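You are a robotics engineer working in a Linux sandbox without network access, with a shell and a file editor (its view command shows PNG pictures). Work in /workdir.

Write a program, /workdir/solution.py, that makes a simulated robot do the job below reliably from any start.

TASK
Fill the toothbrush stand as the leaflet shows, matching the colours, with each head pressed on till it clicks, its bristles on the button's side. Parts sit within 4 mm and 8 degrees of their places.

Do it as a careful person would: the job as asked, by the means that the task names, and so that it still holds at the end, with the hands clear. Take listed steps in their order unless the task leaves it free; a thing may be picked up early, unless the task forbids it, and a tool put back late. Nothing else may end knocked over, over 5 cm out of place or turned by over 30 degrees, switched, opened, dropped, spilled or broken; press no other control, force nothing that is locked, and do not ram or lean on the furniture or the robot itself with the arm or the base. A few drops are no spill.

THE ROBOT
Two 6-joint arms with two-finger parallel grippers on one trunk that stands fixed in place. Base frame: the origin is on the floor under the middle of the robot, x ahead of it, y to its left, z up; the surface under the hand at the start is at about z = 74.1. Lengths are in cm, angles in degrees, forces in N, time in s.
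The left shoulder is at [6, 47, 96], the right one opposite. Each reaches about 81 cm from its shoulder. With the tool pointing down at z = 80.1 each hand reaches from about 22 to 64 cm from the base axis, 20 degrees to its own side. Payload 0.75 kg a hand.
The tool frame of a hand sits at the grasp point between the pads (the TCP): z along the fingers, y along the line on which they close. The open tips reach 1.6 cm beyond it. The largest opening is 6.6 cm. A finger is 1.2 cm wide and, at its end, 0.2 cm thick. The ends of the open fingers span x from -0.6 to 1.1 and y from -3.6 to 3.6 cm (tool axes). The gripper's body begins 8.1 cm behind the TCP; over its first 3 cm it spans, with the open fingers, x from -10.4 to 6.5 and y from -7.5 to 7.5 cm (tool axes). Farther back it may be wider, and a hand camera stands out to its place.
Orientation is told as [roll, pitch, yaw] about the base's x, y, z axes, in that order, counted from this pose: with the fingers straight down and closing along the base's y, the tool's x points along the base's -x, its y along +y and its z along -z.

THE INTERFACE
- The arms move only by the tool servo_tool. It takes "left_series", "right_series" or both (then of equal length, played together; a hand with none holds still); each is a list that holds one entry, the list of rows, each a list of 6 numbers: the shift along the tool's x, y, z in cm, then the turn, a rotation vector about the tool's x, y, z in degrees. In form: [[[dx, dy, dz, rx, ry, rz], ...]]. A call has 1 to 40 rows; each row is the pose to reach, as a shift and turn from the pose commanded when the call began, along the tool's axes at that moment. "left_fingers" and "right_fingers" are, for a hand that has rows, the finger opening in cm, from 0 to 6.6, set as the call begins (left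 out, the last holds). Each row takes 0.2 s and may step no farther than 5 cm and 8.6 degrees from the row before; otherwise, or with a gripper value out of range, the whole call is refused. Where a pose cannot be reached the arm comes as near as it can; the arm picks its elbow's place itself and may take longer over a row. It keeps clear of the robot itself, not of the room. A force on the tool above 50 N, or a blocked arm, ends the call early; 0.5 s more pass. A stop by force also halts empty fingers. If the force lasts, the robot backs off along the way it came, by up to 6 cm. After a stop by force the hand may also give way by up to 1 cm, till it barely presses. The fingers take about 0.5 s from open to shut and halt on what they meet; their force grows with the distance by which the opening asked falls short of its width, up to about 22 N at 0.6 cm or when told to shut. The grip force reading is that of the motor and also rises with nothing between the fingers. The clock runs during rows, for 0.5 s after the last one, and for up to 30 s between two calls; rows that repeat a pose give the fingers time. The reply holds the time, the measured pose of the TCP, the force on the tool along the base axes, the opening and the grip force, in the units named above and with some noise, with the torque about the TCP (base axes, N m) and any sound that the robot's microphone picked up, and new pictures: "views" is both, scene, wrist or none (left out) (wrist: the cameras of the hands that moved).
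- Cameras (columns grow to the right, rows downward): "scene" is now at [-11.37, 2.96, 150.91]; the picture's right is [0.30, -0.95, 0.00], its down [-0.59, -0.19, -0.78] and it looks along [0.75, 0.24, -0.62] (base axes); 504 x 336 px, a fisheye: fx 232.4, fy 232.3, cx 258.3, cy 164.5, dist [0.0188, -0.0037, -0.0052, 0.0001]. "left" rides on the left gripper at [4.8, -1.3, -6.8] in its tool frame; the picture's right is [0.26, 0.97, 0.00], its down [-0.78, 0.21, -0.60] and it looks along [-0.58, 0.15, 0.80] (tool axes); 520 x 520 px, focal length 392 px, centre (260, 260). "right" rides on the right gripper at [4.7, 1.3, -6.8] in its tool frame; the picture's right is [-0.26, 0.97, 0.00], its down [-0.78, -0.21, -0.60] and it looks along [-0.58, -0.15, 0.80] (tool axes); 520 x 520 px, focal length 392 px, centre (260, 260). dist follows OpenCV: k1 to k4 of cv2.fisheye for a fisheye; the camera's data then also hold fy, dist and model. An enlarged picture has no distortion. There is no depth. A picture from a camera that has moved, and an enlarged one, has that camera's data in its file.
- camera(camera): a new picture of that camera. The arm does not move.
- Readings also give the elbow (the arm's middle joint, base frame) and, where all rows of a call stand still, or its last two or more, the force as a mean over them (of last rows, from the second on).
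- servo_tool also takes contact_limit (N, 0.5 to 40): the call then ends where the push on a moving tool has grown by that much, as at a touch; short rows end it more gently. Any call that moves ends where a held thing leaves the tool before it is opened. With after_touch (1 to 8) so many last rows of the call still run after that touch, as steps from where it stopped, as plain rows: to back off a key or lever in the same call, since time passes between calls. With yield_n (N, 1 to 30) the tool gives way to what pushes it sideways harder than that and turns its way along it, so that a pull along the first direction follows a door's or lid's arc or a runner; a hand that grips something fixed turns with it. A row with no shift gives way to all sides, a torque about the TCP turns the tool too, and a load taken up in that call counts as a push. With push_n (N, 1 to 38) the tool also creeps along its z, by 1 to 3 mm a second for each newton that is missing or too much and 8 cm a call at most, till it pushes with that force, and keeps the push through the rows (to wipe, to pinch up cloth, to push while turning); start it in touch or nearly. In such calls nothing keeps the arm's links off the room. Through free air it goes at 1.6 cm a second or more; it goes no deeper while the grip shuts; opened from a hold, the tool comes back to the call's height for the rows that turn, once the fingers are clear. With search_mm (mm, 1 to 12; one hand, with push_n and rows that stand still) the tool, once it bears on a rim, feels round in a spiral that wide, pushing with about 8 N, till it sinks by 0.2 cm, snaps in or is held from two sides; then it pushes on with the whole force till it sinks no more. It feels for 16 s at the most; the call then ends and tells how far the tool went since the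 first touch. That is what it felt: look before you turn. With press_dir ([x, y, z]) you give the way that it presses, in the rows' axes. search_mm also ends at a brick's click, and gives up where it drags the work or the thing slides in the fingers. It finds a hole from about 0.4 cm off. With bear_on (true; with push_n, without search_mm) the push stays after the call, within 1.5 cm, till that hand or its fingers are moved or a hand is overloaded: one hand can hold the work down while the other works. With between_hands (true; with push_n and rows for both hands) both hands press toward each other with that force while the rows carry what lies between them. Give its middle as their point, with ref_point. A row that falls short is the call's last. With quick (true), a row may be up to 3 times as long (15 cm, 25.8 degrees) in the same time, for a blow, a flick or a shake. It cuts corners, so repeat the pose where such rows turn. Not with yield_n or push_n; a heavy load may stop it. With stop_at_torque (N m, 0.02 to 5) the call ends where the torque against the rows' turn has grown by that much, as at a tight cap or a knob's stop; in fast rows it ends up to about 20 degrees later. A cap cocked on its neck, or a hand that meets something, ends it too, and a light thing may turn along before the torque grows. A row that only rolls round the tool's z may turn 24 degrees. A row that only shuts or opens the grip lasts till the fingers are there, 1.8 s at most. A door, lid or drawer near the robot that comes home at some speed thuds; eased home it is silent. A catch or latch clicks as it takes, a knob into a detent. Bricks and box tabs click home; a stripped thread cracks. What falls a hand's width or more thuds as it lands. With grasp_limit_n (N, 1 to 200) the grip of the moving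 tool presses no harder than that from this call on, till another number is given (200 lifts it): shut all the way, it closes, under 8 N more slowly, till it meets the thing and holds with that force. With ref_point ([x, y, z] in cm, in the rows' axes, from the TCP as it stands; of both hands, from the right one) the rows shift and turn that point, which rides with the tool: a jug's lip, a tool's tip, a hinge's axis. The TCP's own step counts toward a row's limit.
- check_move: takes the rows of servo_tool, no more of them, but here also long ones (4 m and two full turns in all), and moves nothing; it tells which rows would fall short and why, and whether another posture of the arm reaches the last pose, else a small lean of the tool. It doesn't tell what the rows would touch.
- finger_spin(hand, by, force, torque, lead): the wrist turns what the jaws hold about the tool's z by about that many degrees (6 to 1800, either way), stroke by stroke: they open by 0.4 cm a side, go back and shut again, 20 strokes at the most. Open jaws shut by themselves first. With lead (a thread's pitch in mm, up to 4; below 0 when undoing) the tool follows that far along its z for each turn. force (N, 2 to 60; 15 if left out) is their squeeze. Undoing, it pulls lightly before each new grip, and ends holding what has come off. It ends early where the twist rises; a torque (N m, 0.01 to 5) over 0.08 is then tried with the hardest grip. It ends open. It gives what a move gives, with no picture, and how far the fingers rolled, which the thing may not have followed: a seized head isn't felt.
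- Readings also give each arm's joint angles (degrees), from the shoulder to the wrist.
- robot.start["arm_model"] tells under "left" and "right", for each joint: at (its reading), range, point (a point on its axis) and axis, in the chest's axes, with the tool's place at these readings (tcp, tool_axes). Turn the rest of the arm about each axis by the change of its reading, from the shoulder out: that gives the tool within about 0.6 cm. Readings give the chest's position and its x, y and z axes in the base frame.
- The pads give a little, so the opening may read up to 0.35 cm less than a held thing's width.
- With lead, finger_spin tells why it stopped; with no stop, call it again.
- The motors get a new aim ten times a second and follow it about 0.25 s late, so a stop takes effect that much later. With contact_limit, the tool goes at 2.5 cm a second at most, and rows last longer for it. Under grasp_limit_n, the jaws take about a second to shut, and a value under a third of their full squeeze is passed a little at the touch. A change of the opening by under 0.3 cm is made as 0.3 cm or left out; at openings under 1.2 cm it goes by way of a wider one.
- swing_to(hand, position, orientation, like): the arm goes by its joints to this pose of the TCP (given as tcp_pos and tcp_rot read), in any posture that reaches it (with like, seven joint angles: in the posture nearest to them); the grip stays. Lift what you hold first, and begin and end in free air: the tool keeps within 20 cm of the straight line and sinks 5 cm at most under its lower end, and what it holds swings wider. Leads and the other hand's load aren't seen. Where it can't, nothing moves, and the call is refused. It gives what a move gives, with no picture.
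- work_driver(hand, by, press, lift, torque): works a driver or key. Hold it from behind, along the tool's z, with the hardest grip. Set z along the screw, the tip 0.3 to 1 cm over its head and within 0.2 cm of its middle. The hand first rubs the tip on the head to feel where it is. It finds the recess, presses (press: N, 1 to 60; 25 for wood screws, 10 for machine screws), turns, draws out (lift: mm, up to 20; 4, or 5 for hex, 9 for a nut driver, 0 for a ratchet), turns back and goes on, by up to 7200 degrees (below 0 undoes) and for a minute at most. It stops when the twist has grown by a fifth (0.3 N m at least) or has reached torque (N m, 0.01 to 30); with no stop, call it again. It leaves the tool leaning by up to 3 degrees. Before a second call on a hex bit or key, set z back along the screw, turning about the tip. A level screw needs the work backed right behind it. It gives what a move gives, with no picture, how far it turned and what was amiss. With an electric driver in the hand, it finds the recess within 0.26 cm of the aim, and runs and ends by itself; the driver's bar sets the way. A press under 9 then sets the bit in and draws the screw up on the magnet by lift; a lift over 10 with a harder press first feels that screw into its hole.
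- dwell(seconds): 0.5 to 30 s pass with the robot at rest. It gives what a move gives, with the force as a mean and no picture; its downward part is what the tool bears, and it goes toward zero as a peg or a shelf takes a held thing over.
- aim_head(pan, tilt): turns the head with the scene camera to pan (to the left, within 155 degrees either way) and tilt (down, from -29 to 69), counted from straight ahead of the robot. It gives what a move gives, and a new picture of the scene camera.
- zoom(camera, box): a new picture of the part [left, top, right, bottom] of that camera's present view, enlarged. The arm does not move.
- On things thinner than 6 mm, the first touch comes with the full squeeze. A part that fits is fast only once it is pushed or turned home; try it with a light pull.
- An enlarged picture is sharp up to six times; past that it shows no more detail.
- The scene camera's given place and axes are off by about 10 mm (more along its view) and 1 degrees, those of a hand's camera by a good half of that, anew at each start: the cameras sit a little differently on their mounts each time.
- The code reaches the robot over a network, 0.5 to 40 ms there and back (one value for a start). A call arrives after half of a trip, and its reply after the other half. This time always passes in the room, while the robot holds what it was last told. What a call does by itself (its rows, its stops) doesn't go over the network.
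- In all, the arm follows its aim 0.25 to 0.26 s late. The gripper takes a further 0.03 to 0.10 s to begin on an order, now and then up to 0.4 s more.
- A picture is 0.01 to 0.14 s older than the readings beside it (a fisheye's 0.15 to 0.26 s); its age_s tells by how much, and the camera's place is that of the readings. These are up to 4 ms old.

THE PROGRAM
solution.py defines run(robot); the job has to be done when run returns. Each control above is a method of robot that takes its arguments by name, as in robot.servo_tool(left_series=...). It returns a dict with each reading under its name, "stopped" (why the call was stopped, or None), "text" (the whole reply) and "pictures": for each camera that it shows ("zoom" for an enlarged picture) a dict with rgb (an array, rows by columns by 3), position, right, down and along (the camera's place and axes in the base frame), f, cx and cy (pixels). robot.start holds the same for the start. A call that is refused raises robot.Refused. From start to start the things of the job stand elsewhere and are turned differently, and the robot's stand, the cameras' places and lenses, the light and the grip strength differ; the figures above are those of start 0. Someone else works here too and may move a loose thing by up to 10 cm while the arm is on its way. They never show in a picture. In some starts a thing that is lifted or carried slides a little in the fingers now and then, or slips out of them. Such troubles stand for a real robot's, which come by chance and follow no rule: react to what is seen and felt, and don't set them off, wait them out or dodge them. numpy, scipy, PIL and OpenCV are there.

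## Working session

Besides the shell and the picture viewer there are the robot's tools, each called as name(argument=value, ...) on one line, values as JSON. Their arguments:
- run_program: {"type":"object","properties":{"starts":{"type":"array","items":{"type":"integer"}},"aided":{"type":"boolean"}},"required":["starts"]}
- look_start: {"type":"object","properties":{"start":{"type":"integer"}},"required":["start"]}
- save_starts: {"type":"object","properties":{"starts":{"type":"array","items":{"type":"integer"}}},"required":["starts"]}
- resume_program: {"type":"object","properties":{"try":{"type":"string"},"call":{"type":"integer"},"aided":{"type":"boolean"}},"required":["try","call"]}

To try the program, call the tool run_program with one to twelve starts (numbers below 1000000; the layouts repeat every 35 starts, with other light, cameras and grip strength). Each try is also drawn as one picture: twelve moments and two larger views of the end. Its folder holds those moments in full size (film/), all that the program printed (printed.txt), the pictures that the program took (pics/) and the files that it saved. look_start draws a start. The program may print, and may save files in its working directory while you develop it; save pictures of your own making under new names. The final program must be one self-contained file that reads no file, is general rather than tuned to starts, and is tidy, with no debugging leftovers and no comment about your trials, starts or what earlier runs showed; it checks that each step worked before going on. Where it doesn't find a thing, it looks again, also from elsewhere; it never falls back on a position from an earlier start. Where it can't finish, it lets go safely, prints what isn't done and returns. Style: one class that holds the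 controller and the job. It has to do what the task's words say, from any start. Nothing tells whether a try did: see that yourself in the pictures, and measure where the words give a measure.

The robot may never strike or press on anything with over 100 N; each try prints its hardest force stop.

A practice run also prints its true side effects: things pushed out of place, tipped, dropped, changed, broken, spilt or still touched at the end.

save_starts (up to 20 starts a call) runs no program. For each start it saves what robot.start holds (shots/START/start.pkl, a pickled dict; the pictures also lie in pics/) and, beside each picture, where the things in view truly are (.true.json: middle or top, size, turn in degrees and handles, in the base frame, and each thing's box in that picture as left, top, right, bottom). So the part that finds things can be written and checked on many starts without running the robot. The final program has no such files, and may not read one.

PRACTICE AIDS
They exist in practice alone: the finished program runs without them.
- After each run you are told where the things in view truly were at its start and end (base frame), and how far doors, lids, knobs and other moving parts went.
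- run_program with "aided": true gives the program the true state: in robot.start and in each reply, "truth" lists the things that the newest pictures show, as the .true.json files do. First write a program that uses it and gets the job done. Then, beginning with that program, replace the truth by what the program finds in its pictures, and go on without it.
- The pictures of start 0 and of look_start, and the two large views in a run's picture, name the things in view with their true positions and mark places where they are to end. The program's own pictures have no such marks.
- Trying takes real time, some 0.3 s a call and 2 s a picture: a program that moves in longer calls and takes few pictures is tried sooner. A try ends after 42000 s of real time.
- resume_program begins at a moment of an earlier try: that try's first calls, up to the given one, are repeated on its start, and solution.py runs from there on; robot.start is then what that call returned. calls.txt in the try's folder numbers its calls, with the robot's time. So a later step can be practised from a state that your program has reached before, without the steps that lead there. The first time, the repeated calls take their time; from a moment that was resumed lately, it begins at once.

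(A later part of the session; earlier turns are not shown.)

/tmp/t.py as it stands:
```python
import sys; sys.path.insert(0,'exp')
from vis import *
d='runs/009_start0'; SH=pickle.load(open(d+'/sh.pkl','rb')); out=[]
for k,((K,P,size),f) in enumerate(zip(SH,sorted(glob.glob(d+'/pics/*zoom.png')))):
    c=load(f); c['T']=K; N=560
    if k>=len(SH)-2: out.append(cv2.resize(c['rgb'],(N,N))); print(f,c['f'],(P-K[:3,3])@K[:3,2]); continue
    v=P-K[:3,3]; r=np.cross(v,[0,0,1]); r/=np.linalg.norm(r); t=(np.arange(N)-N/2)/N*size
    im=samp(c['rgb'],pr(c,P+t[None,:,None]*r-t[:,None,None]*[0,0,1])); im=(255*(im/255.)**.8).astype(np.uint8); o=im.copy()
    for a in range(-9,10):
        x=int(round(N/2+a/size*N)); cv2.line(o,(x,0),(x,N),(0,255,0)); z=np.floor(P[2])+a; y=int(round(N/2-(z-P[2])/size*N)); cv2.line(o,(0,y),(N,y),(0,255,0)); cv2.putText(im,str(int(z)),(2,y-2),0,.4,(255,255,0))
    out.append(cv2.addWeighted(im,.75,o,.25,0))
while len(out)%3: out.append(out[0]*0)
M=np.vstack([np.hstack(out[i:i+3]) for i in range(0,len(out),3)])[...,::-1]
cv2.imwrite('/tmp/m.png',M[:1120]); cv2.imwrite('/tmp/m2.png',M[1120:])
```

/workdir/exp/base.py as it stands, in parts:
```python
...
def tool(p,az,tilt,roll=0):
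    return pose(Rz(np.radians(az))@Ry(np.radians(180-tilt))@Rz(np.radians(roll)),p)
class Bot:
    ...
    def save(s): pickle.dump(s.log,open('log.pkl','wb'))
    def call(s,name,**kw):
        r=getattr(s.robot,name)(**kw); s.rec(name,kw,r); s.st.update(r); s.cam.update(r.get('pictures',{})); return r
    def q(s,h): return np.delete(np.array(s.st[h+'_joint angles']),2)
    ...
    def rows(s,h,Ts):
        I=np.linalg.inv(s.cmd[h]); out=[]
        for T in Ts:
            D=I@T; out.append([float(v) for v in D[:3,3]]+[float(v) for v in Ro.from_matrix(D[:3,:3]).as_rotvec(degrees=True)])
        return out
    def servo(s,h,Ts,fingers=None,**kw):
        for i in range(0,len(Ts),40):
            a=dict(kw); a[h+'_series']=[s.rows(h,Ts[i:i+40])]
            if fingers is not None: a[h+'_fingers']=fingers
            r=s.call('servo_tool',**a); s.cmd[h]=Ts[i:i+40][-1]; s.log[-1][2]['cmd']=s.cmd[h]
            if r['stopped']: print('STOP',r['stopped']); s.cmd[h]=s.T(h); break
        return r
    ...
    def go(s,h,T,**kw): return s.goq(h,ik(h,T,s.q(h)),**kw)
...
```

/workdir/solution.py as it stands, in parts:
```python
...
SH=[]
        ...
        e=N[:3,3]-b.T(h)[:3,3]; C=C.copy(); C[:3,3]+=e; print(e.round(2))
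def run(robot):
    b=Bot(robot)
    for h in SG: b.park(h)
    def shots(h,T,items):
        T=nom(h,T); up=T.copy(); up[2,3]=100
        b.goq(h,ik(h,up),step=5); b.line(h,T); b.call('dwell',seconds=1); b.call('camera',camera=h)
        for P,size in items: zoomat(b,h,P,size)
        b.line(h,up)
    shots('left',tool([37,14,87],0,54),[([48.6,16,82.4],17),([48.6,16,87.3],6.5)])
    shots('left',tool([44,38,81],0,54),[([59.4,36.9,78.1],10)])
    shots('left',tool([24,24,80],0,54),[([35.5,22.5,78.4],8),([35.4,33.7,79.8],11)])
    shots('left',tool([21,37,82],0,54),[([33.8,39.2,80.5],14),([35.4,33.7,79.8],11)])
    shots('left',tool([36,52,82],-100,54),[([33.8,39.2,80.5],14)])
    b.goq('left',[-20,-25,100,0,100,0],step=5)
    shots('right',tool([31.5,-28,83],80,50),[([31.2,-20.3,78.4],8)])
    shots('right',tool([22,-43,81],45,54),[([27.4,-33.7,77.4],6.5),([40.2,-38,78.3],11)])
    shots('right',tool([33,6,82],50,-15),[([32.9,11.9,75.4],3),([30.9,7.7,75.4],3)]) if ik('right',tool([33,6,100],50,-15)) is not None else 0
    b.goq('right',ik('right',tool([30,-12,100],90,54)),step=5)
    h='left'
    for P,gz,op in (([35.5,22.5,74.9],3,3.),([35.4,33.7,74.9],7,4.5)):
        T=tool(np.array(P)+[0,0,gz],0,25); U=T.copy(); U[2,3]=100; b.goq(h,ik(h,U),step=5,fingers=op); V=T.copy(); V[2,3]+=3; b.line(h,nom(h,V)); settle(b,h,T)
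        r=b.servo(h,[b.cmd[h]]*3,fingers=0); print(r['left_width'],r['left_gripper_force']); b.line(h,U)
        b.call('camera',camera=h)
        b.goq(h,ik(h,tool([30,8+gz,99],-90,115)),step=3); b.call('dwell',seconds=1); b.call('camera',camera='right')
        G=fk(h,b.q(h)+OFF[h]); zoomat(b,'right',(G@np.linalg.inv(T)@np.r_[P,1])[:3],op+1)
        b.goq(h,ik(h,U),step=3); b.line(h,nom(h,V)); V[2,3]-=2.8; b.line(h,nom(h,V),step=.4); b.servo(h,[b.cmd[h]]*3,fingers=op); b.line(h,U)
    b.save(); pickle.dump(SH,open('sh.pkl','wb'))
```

run_program(starts=[0], aided=true)

```text
start 0: the program crashed; ended at 125 s after 57 calls; force stops 0; side effects: none; picture: runs/009_start0/film.png
truly, at the start (base frame, cm): blue toothbrush handle middle [44.9, -21.7, 82.4], turned -96.0 degrees; brush head cover middle [35.4, 33.7, 79.8], turned 146.0 degrees; pink toothbrush handle middle [48.6, 16.0, 82.4], turned -96.0 degrees; pink marker ring middle [34.8, -16.2, 75.4], turned 46.0 degrees; brush head cover middle [55.3, -22.9, 78.9], turned -6.0 degrees; green toothbrush handle middle [45.4, -16.6, 82.4], turned -96.0 degrees; brush head cover middle [59.1, 22.6, 78.9], turned -144.0 degrees; yellow toothbrush handle middle [49.2, 21.1, 82.4], turned -96.0 degrees; brush head cover middle [24.4, -13.4, 78.9], turned -162.0 degrees; mint toothpaste tube middle [33.8, 39.2, 80.5], turned -11.0 degrees; dental floss dispenser middle [27.4, -33.7, 77.4], turned 51.0 degrees; sand timer middle [59.4, 36.9, 78.1], turned 92.0 degrees; tooth mug middle [40.2, -38.0, 78.3], turned -31.0 degrees; new brush head middle [34.9, 17.4, 78.4], turned -96.0 degrees; new brush head middle [35.5, 22.5, 78.4], turned -96.0 degrees; new brush head middle [31.7, -15.2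, 78.4], turned -96.0 degrees
truly, at the end (base frame, cm): blue toothbrush handle middle [44.9, -21.7, 82.4], turned -96.0 degrees; brush head cover middle [35.4, 33.8, 79.8], turned 150.0 degrees; pink toothbrush handle middle [48.6, 16.0, 82.4], turned -96.0 degrees; pink marker ring middle [34.8, -16.2, 75.4], turned 46.0 degrees; brush head cover middle [55.3, -22.9, 78.9], turned -6.0 degrees; green toothbrush handle middle [45.4, -16.6, 82.4], turned -96.0 degrees; brush head cover middle [59.1, 22.6, 78.9], turned -144.0 degrees; yellow toothbrush handle middle [49.2, 21.1, 82.4], turned -96.0 degrees; brush head cover middle [24.4, -13.4, 78.9], turned -162.0 degrees; mint toothpaste tube middle [33.8, 39.2, 80.5], turned -11.0 degrees; dental floss dispenser middle [27.4, -33.7, 77.4], turned 51.0 degrees; sand timer middle [59.4, 36.9, 78.1], turned 92.0 degrees; tooth mug middle [40.2, -38.0, 78.3], turned -31.0 degrees; new brush head middle [34.9, 17.4, 78.4], turned -96.0 degrees; new brush head middle [31.7, -15.2, 78.4], turned -96.0 degrees; new brush head middle [31.2, -20.3, 78.4], turned -96.0 degrees
[ -0.16   0.19 -11.55]
Traceback (most recent call last):
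  File "solution.py", line 116, in run
    T=tool(np.array(P)+[0,0,gz],0,25); U=T.copy(); U[2,3]=100; b.goq(h,ik(h,U),step=5,fingers=op); V=T.copy(); V[2,3]+=3; b.line(h,nom(h,V)); settle(b,h,T)
                                                                                                                                              ~~~~~~^^^^^^^
  File "solution.py", line 94, in settle
    U=C.copy(); U[2,3]+=3; b.servo(h,[U,U]+[pose(C[:3,:3],C[:3,3]+[0,0,z]) for z in (2,1,.5,.2,0,0)])
                           ~~~~~~~^^^^^^^^^^^^^^^^^^^^^^^^^^^^^^^^^^^^^^^^^^^^^^^^^^^^^^^^^^^^^^^^^^^
  File "solution.py", line 59, in servo
    r=s.call('servo_tool',**a); s.cmd[h]=Ts[i:i+40][-1]; s.log[-1][2]['cmd']=s.cmd[h]
  File "solution.py", line 47, in call
    r=getattr(s.robot,name)(**kw); s.rec(name,kw,r); s.st.update(r); s.cam.update(r.get('pictures',{})); return r
Refused: row 1 steps farther than a row can; nothing moved
```

```bash
cd /workdir; python3 /tmp/t.py
```

```text
Traceback (most recent call last):
  File "/tmp/t.py", line 3, in <module>
    d='runs/009_start0'; SH=pickle.load(open(d+'/sh.pkl','rb')); out=[]
                                        ~~~~^^^^^^^^^^^^^^^^^^
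FileNotFoundError: [Errno 2] No such file or directory: 'runs/009_start0/sh.pkl'
```

View /tmp/m.png

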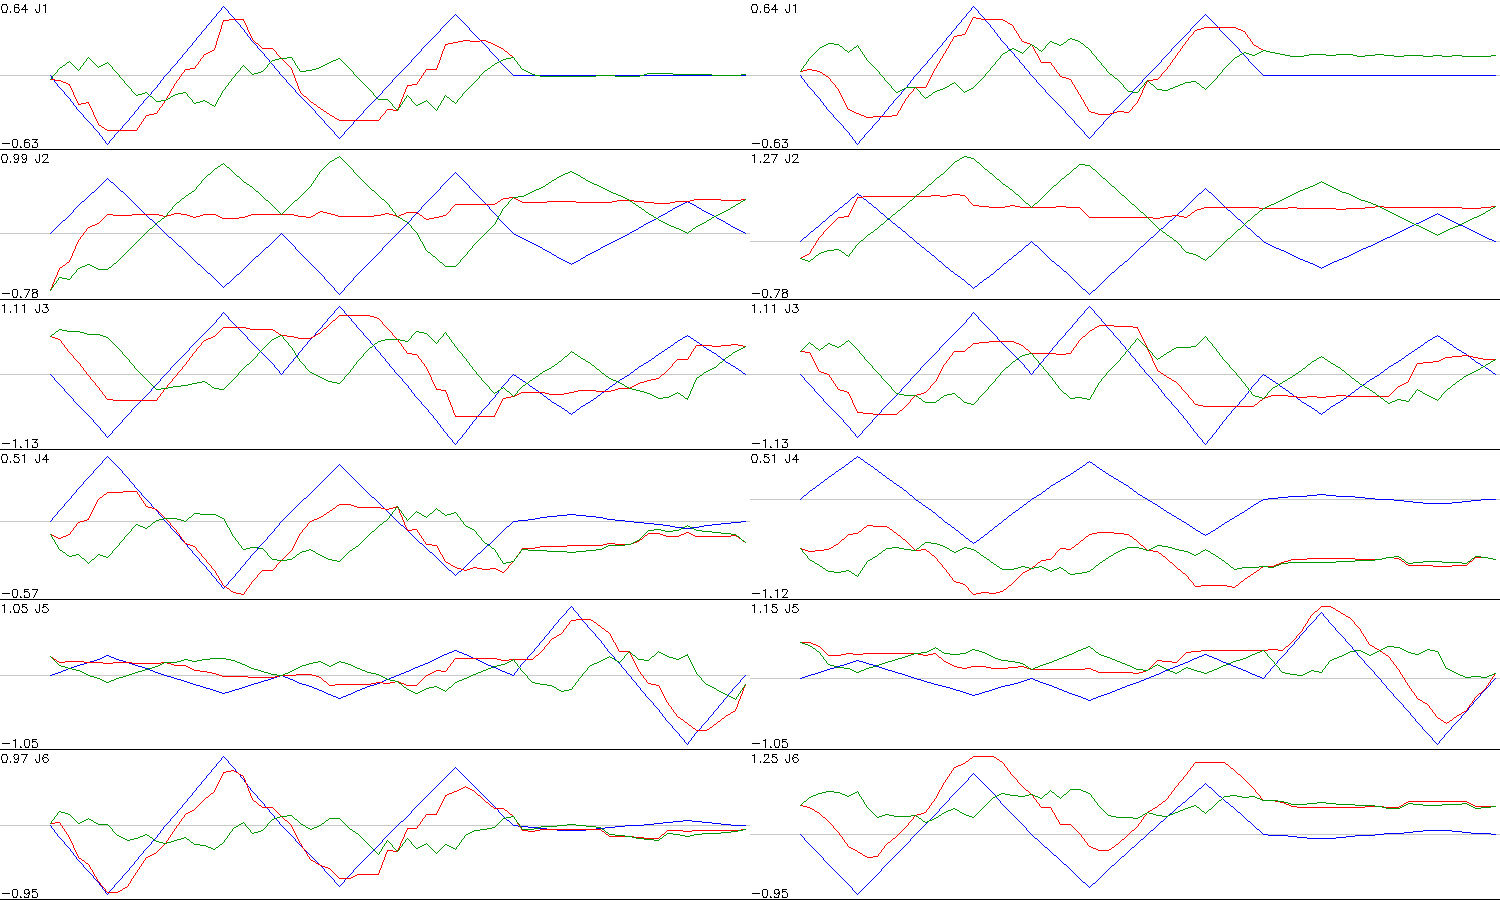

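View /tmp/m2.png

```text
The path /tmp/m2.png does not exist. Please provide a valid path.
```

```bash
cd /workdir; rm -f /tmp/m.png; python3 - <<'EOF'
import re
s=open('exp/base.py').read()
old=s
s=s.replace("            if r['stopped']:","            ex_=[t for t in r['text'].split('\\n') if not t.startswith(('time_s','left_','right_','chest','head','left joints','right joints'))]\n            if ex_: print(len(s.log)-1,ex_,s.q(h),Ts[-1][:3,3].round(1))\n            if r['stopped']:")
open('exp/base.py','w').write(s)
t=open('solution.py').read().replace(old,s)
t=t.replace("def run(robot):\n    b=Bot(robot)\n","def run(robot):\n    b=Bot(robot)\n    try: go(b)\n    finally: b.save(); pickle.dump(SH,open('sh.pkl','wb'))\ndef go(b):\n")
open('solution.py','w').write(t)
EOF
sed -i 's/009_start0/010_start0/' /tmp/t.py
```

```text
(no output)
```

run_program(starts=[0], aided=true)

```text
start 0: the program crashed; ended at 125 s after 57 calls; force stops 0; side effects: none; picture: runs/010_start0/film.png
truly, at the start (base frame, cm): blue toothbrush handle middle [44.9, -21.7, 82.4], turned -96.0 degrees; brush head cover middle [35.4, 33.7, 79.8], turned 146.0 degrees; pink toothbrush handle middle [48.6, 16.0, 82.4], turned -96.0 degrees; pink marker ring middle [34.8, -16.2, 75.4], turned 46.0 degrees; brush head cover middle [55.3, -22.9, 78.9], turned -6.0 degrees; green toothbrush handle middle [45.4, -16.6, 82.4], turned -96.0 degrees; brush head cover middle [59.1, 22.6, 78.9], turned -144.0 degrees; yellow toothbrush handle middle [49.2, 21.1, 82.4], turned -96.0 degrees; brush head cover middle [24.4, -13.4, 78.9], turned -162.0 degrees; mint toothpaste tube middle [33.8, 39.2, 80.5], turned -11.0 degrees; dental floss dispenser middle [27.4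, -33.7, 77.4], turned 51.0 degrees; sand timer middle [59.4, 36.9, 78.1], turned 92.0 degrees; tooth mug middle [40.2, -38.0, 78.3], turned -31.0 degrees; new brush head middle [34.9, 17.4, 78.4], turned -96.0 degrees; new brush head middle [35.5, 22.5, 78.4], turned -96.0 degrees; new brush head middle [31.7, -15.2, 78.4], turned -96.0 degrees
truly, at the end (base frame, cm): blue toothbrush handle middle [44.9, -21.7, 82.4], turned -96.0 degrees; brush head cover middle [35.4, 33.7, 79.8], turned 149.0 degrees; pink toothbrush handle middle [48.6, 16.0, 82.4], turned -96.0 degrees; pink marker ring middle [34.8, -16.2, 75.4], turned 46.0 degrees; brush head cover middle [55.3, -22.9, 78.9], turned -6.0 degrees; green toothbrush handle middle [45.4, -16.6, 82.4], turned -96.0 degrees; brush head cover middle [59.1, 22.6, 78.9], turned -144.0 degrees; yellow toothbrush handle middle [49.2, 21.1, 82.4], turned -96.0 degrees; brush head cover middle [24.4, -13.4, 78.9], turned -162.0 degrees; mint toothpaste tube middle [33.8, 39.2, 80.5], turned -11.0 degrees; dental floss dispenser middle [27.4, -33.7, 77.4], turned 51.0 degrees; sand timer middle [59.4, 36.9, 78.1], turned 92.0 degrees; tooth mug middle [40.2, -38.0, 78.3], turned -31.0 degrees; new brush head middle [34.9, 17.4, 78.4], turned -96.0 degrees; new brush head middle [31.7, -15.2, 78.4], turned -96.0 degrees; new brush head middle [31.2, -20.3, 78.4], turned -96.0 degrees
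19 ["left hand out of reach, approached as far as the arm can: row 17 (row 17: the arm would meet the robot's body; short by 0.6 cm and 0.0 degrees)"] [ 83.9  13.4 146.1 -76.9  57.  157.4] [24.4 25.6 80.1]
26 ["left hand out of reach, approached as far as the arm can: row 11 (row 11: the arm would meet the robot's body; short by 0.6 cm and 0.0 degrees)"] [ 95.1 -37.6 165.5 -56.7  76.7 129.4] [21.4 38.4 82.4]
47 ["right hand out of reach, approached as far as the arm can: row 4 (row 4: the arm would meet the robot's body; short by 1.2 cm and 0.0 degrees)"] [ -60.2  -50.8  162.    54.6   87.7 -114.7] [ 22.6 -43.4  81.5]
[ -0.14   0.18 -11.54]
Traceback (most recent call last):
  File "solution.py", line 100, in run
    try: go(b)
         ~~^^^
  File "solution.py", line 121, in go
    T=tool(np.array(P)+[0,0,gz],0,25); U=T.copy(); U[2,3]=100; b.goq(h,ik(h,U),step=5,fingers=op); V=T.copy(); V[2,3]+=3; b.line(h,nom(h,V)); settle(b,h,T)
                                                                                                                                              ~~~~~~^^^^^^^
  File "solution.py", line 96, in settle
    U=C.copy(); U[2,3]+=3; b.servo(h,[U,U]+[pose(C[:3,:3],C[:3,3]+[0,0,z]) for z in (2,1,.5,.2,0,0)])
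                           ~~~~~~~^^^^^^^^^^^^^^^^^^^^^^^^^^^^^^^^^^^^^^^^^^^^^^^^^^^^^^^^^^^^^^^^^^^
  File "solution.py", line 59, in servo
    r=s.call('servo_tool',**a); s.cmd[h]=Ts[i:i+40][-1]; s.log[-1][2]['cmd']=s.cmd[h]
  File "solution.py", line 47, in call
    r=getattr(s.robot,name)(**kw); s.rec(name,kw,r); s.st.update(r); s.cam.update(r.get('pictures',{})); return r
Refused: row 1 steps farther than a row can; nothing moved
```

```bash
cd /workdir; head -20 runs/010_start0/printed.txt | cut -c1-400
```

```text
19 ["left hand out of reach, approached as far as the arm can: row 17 (row 17: the arm would meet the robot's body; short by 0.6 cm and 0.0 degrees)"] [ 83.9  13.4 146.1 -76.9  57.  157.4] [24.4 25.6 80.1]
26 ["left hand out of reach, approached as far as the arm can: row 11 (row 11: the arm would meet the robot's body; short by 0.6 cm and 0.0 degrees)"] [ 95.1 -37.6 165.5 -56.7  76.7 129.4] [21.4 38.4 82.4]
47 ["right hand out of reach, approached as far as the arm can: row 4 (row 4: the arm would meet the robot's body; short by 1.2 cm and 0.0 degrees)"] [ -60.2  -50.8  162.    54.6   87.7 -114.7] [ 22.6 -43.4  81.5]
[ -0.14   0.18 -11.54]
Traceback (most recent call last):
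  File "solution.py", line 100, in run
    try: go(b)
         ~~^^^
  File "solution.py", line 121, in go
    T=tool(np.array(P)+[0,0,gz],0,25); U=T.copy(); U[2,3]=100; b.goq(h,ik(h,U),step=5,fingers=op); V=T.copy(); V[2,3]+=3; b.line(h,nom(h,V)); settle(b,h,T)
                                                                                                                                              ~~~~~~^^^^^^^
  File "solution.py", line 96, in settle
    U=C.copy(); U[2,3]+=3; b.servo(h,[U,U]+[pose(C[:3,:3],C[:3,3]+[0,0,z]) for z in (2,1,.5,.2,0,0)])
                           ~~~~~~~^^^^^^^^^^^^^^^^^^^^^^^^^^^^^^^^^^^^^^^^^^^^^^^^^^^^^^^^^^^^^^^^^^^
  File "solution.py", line 59, in servo
    r=s.call('servo_tool',**a); s.cmd[h]=Ts[i:i+40][-1]; s.log[-1][2]['cmd']=s.cmd[h]
```

```bash
cd /workdir
python3 - <<'EOF'
s=open('exp/base.py').read()
old=s
s=s.replace("if r['stopped']: print","if r['stopped'] or 'out of reach' in r['text']: print")
open('exp/base.py','w').write(s)
t=open('solution.py').read().replace(old,s)
t=t.replace("tool([24,24,80],0,54),[([35.5,22.5,78.4],8),([35.4,33.7,79.8],11)]","tool([29,30,80],-60,50),[([35.5,22.5,78.4],8)]")
t=t.replace("tool([21,37,82],0,54)","tool([26,46,81],-50,45)")
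t=t.replace("tool([22,-43,81],45,54)","tool([28,-45,81],70,50)")
t=t.replace("    def shots(h,T,items):","""    h='left'
    def probe(a,e):
        r=b.call('check_move',left_series=[b.rows(h,[tool(a,0,0)]+[tool(np.array(a)+np.array(e)*k,0,0) for k in range(1,36)])]); print(a,e,r['text'][:260].replace('\\n',' '))
    probe([14,25,108],[0,0,-1]); probe([8,25,108],[0,0,-1]); probe([30,25,80],[-.5,0,0]); probe([30,47,80],[-.5,0,0]); probe([30,47,90],[-.5,0,0]); probe([30,5,100],[-1,0,0]); probe([30,5,80],[-.5,0,0])
    def shots(h,T,items):""")
open('solution.py','w').write(t)
EOF
sed -i 's/010_start0/011_start0/' /tmp/t.py
```

```text
(no output)
```

run_program(starts=[0], aided=true)

```text
start 0: the program ran to its end; ended at 245 s after 98 calls; force stops 0; side effects: none; picture: runs/011_start0/film.png
truly, at the start (base frame, cm): blue toothbrush handle middle [44.9, -21.7, 82.4], turned -96.0 degrees; brush head cover middle [35.4, 33.7, 79.8], turned 146.0 degrees; pink toothbrush handle middle [48.6, 16.0, 82.4], turned -96.0 degrees; pink marker ring middle [34.8, -16.2, 75.4], turned 46.0 degrees; brush head cover middle [55.3, -22.9, 78.9], turned -6.0 degrees; green toothbrush handle middle [45.4, -16.6, 82.4], turned -96.0 degrees; brush head cover middle [59.1, 22.6, 78.9], turned -144.0 degrees; yellow toothbrush handle middle [49.2, 21.1, 82.4], turned -96.0 degrees; brush head cover middle [24.4, -13.4, 78.9], turned -162.0 degrees; mint toothpaste tube middle [33.8, 39.2, 80.5], turned -11.0 degrees; dental floss dispenser middle [27.4, -33.7, 77.4], turned 51.0 degrees; sand timer middle [59.4, 36.9, 78.1], turned 92.0 degrees; tooth mug middle [40.2, -38.0, 78.3], turned -31.0 degrees; new brush head middle [34.9, 17.4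, 78.4], turned -96.0 degrees; new brush head middle [35.5, 22.5, 78.4], turned -96.0 degrees; new brush head middle [31.7, -15.2, 78.4], turned -96.0 degrees
truly, at the end (base frame, cm): blue toothbrush handle middle [44.9, -21.7, 82.4], turned -96.0 degrees; blue marker ring middle [31.1, 17.5, 75.0], turned -87.0 degrees; brush head cover middle [39.9, 29.1, 76.3], turned -135.0 degrees; pink toothbrush handle middle [48.6, 16.0, 82.4], turned -96.0 degrees; green toothbrush handle middle [45.4, -16.6, 82.4], turned -96.0 degrees; brush head cover middle [59.1, 22.6, 78.9], turned -144.0 degrees; yellow toothbrush handle middle [49.2, 21.1, 82.4], turned -96.0 degrees; brush head cover middle [24.4, -13.4, 78.9], turned -162.0 degrees; mint toothpaste tube middle [33.7, 39.3, 80.5], turned -17.0 degrees; dental floss dispenser middle [27.4, -33.7, 77.4], turned 51.0 degrees; sand timer middle [59.4, 36.9, 78.1], turned 92.0 degrees; tooth mug middle [40.2, -38.0, 78.3], turned -31.0 degrees; new brush head middle [34.9, 17.4, 78.4], turned -96.0 degrees; new brush head middle [34.1, 21.9, 78.4], turned -114.0 degrees; new brush head middle [31.7, -15.2, 78.4], turned -96.0 degrees; new brush head middle [31.2, -20.4, 78.4], turned -96.0 degrees
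[14, 25, 108] [0, 0, -1] left hand would fall short: row 25, 26, 27, 28, 29, 30, 31, 32, 33, 34, 35, 36 (row 25: the arm would meet the robot's body; short by 1.1 cm and 0.0 degrees; no clear posture reaches the last pose from here)
[8, 25, 108] [0, 0, -1] left hand would fall short: row 25, 26, 27, 28, 29, 30, 31, 32, 33, 34, 35, 36 (row 25: the arm would meet the robot's body; short by 1.2 cm and 0.0 degrees; no clear posture reaches the last pose from here)
[30, 25, 80] [-0.5, 0, 0] left hand would fall short: row 24, 25, 26, 27, 28, 29, 30, 31, 32, 33, 34, 35, 36 (row 24: the arm would meet the robot's body; short by 0.8 cm and 0.0 degrees; no clear posture reaches the last pose from here)
[30, 47, 80] [-0.5, 0, 0] left hand would fall short: row 17, 18, 19, 20, 21, 22, 23, 24, 25, 26, 27, 28, 29, 30, 31, 32, 33, 34, 35, 36 (row 17: the arm would meet the robot's body; short by 0.5 cm and 0.0 degrees; no clear posture reaches the last pose from here)
[30, 47, 90] [-0.5, 0, 0] left hand would fall short: row 27, 28, 29, 30, 31, 32, 33, 34, 35, 36 (row 27: the arm would meet the robot's body; short by 0.4 cm and 0.0 degrees; no clear posture reaches the last pose from here)
[30, 5, 100] [-1, 0, 0] every row is in reach
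[30, 5, 80] [-0.5, 0, 0] left hand would fall short: row 24, 25, 26, 27, 28, 29, 30, 31, 32, 33, 34, 35, 36 (row 24: the arm would meet the robot's body; short by 0.7 cm and 0.0 degrees; no clear posture reaches the last pose from here)
32 ["left hand out of reach, approached as far as the arm can: row 19 (row 19: the arm would meet the robot's body; short by 0.9 cm and 0.0 degrees)"] [ -42.5    4.8  162.7   83.    48.4 -160. ] [27.1 46.9 81.5]
STOP None
[1.56 0.34 1.04]
[ 0.14 -0.09  0.04]
[-0.01  0.04  0.02]
[-0.01  0.04 -0.  ]
1.28 21.8
[1.   0.52 0.59]
[ 0.02  0.2  -0.08]
[ 0.01 -0.08  0.05]
[-0.05  0.01 -0.12]
0.0 16.5
```

```bash
cd /workdir; head -8 runs/011_start0/printed.txt | cut -c1-400; python3 /tmp/t.py
```

```text
[14, 25, 108] [0, 0, -1] left hand would fall short: row 25, 26, 27, 28, 29, 30, 31, 32, 33, 34, 35, 36 (row 25: the arm would meet the robot's body; short by 1.1 cm and 0.0 degrees; no clear posture reaches the last pose from here)
[8, 25, 108] [0, 0, -1] left hand would fall short: row 25, 26, 27, 28, 29, 30, 31, 32, 33, 34, 35, 36 (row 25: the arm would meet the robot's body; short by 1.2 cm and 0.0 degrees; no clear posture reaches the last pose from here)
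[30, 25, 80] [-0.5, 0, 0] left hand would fall short: row 24, 25, 26, 27, 28, 29, 30, 31, 32, 33, 34, 35, 36 (row 24: the arm would meet the robot's body; short by 0.8 cm and 0.0 degrees; no clear posture reaches the last pose from here)
[30, 47, 80] [-0.5, 0, 0] left hand would fall short: row 17, 18, 19, 20, 21, 22, 23, 24, 25, 26, 27, 28, 29, 30, 31, 32, 33, 34, 35, 36 (row 17: the arm would meet the robot's body; short by 0.5 cm and 0.0 degrees; no clear posture reaches the last pose from here)
[30, 47, 90] [-0.5, 0, 0] left hand would fall short: row 27, 28, 29, 30, 31, 32, 33, 34, 35, 36 (row 27: the arm would meet the robot's body; short by 0.4 cm and 0.0 degrees; no clear posture reaches the last pose from here)
[30, 5, 100] [-1, 0, 0] every row is in reach
[30, 5, 80] [-0.5, 0, 0] left hand would fall short: row 24, 25, 26, 27, 28, 29, 30, 31, 32, 33, 34, 35, 36 (row 24: the arm would meet the robot's body; short by 0.7 cm and 0.0 degrees; no clear posture reaches the last pose from here)
32 ["left hand out of reach, approached as far as the arm can: row 19 (row 19: the arm would meet the robot's body; short by 0.9 cm and 0.0 degrees)"] [ -42.5    4.8  162.7   83.    48.4 -160. ] [27.1 46.9 81.5]
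runs/011_start0/pics/093_zoom.png 2313.5 26.49994096299605
runs/011_start0/pics/118_zoom.png 2313.5 26.48706938924035
```

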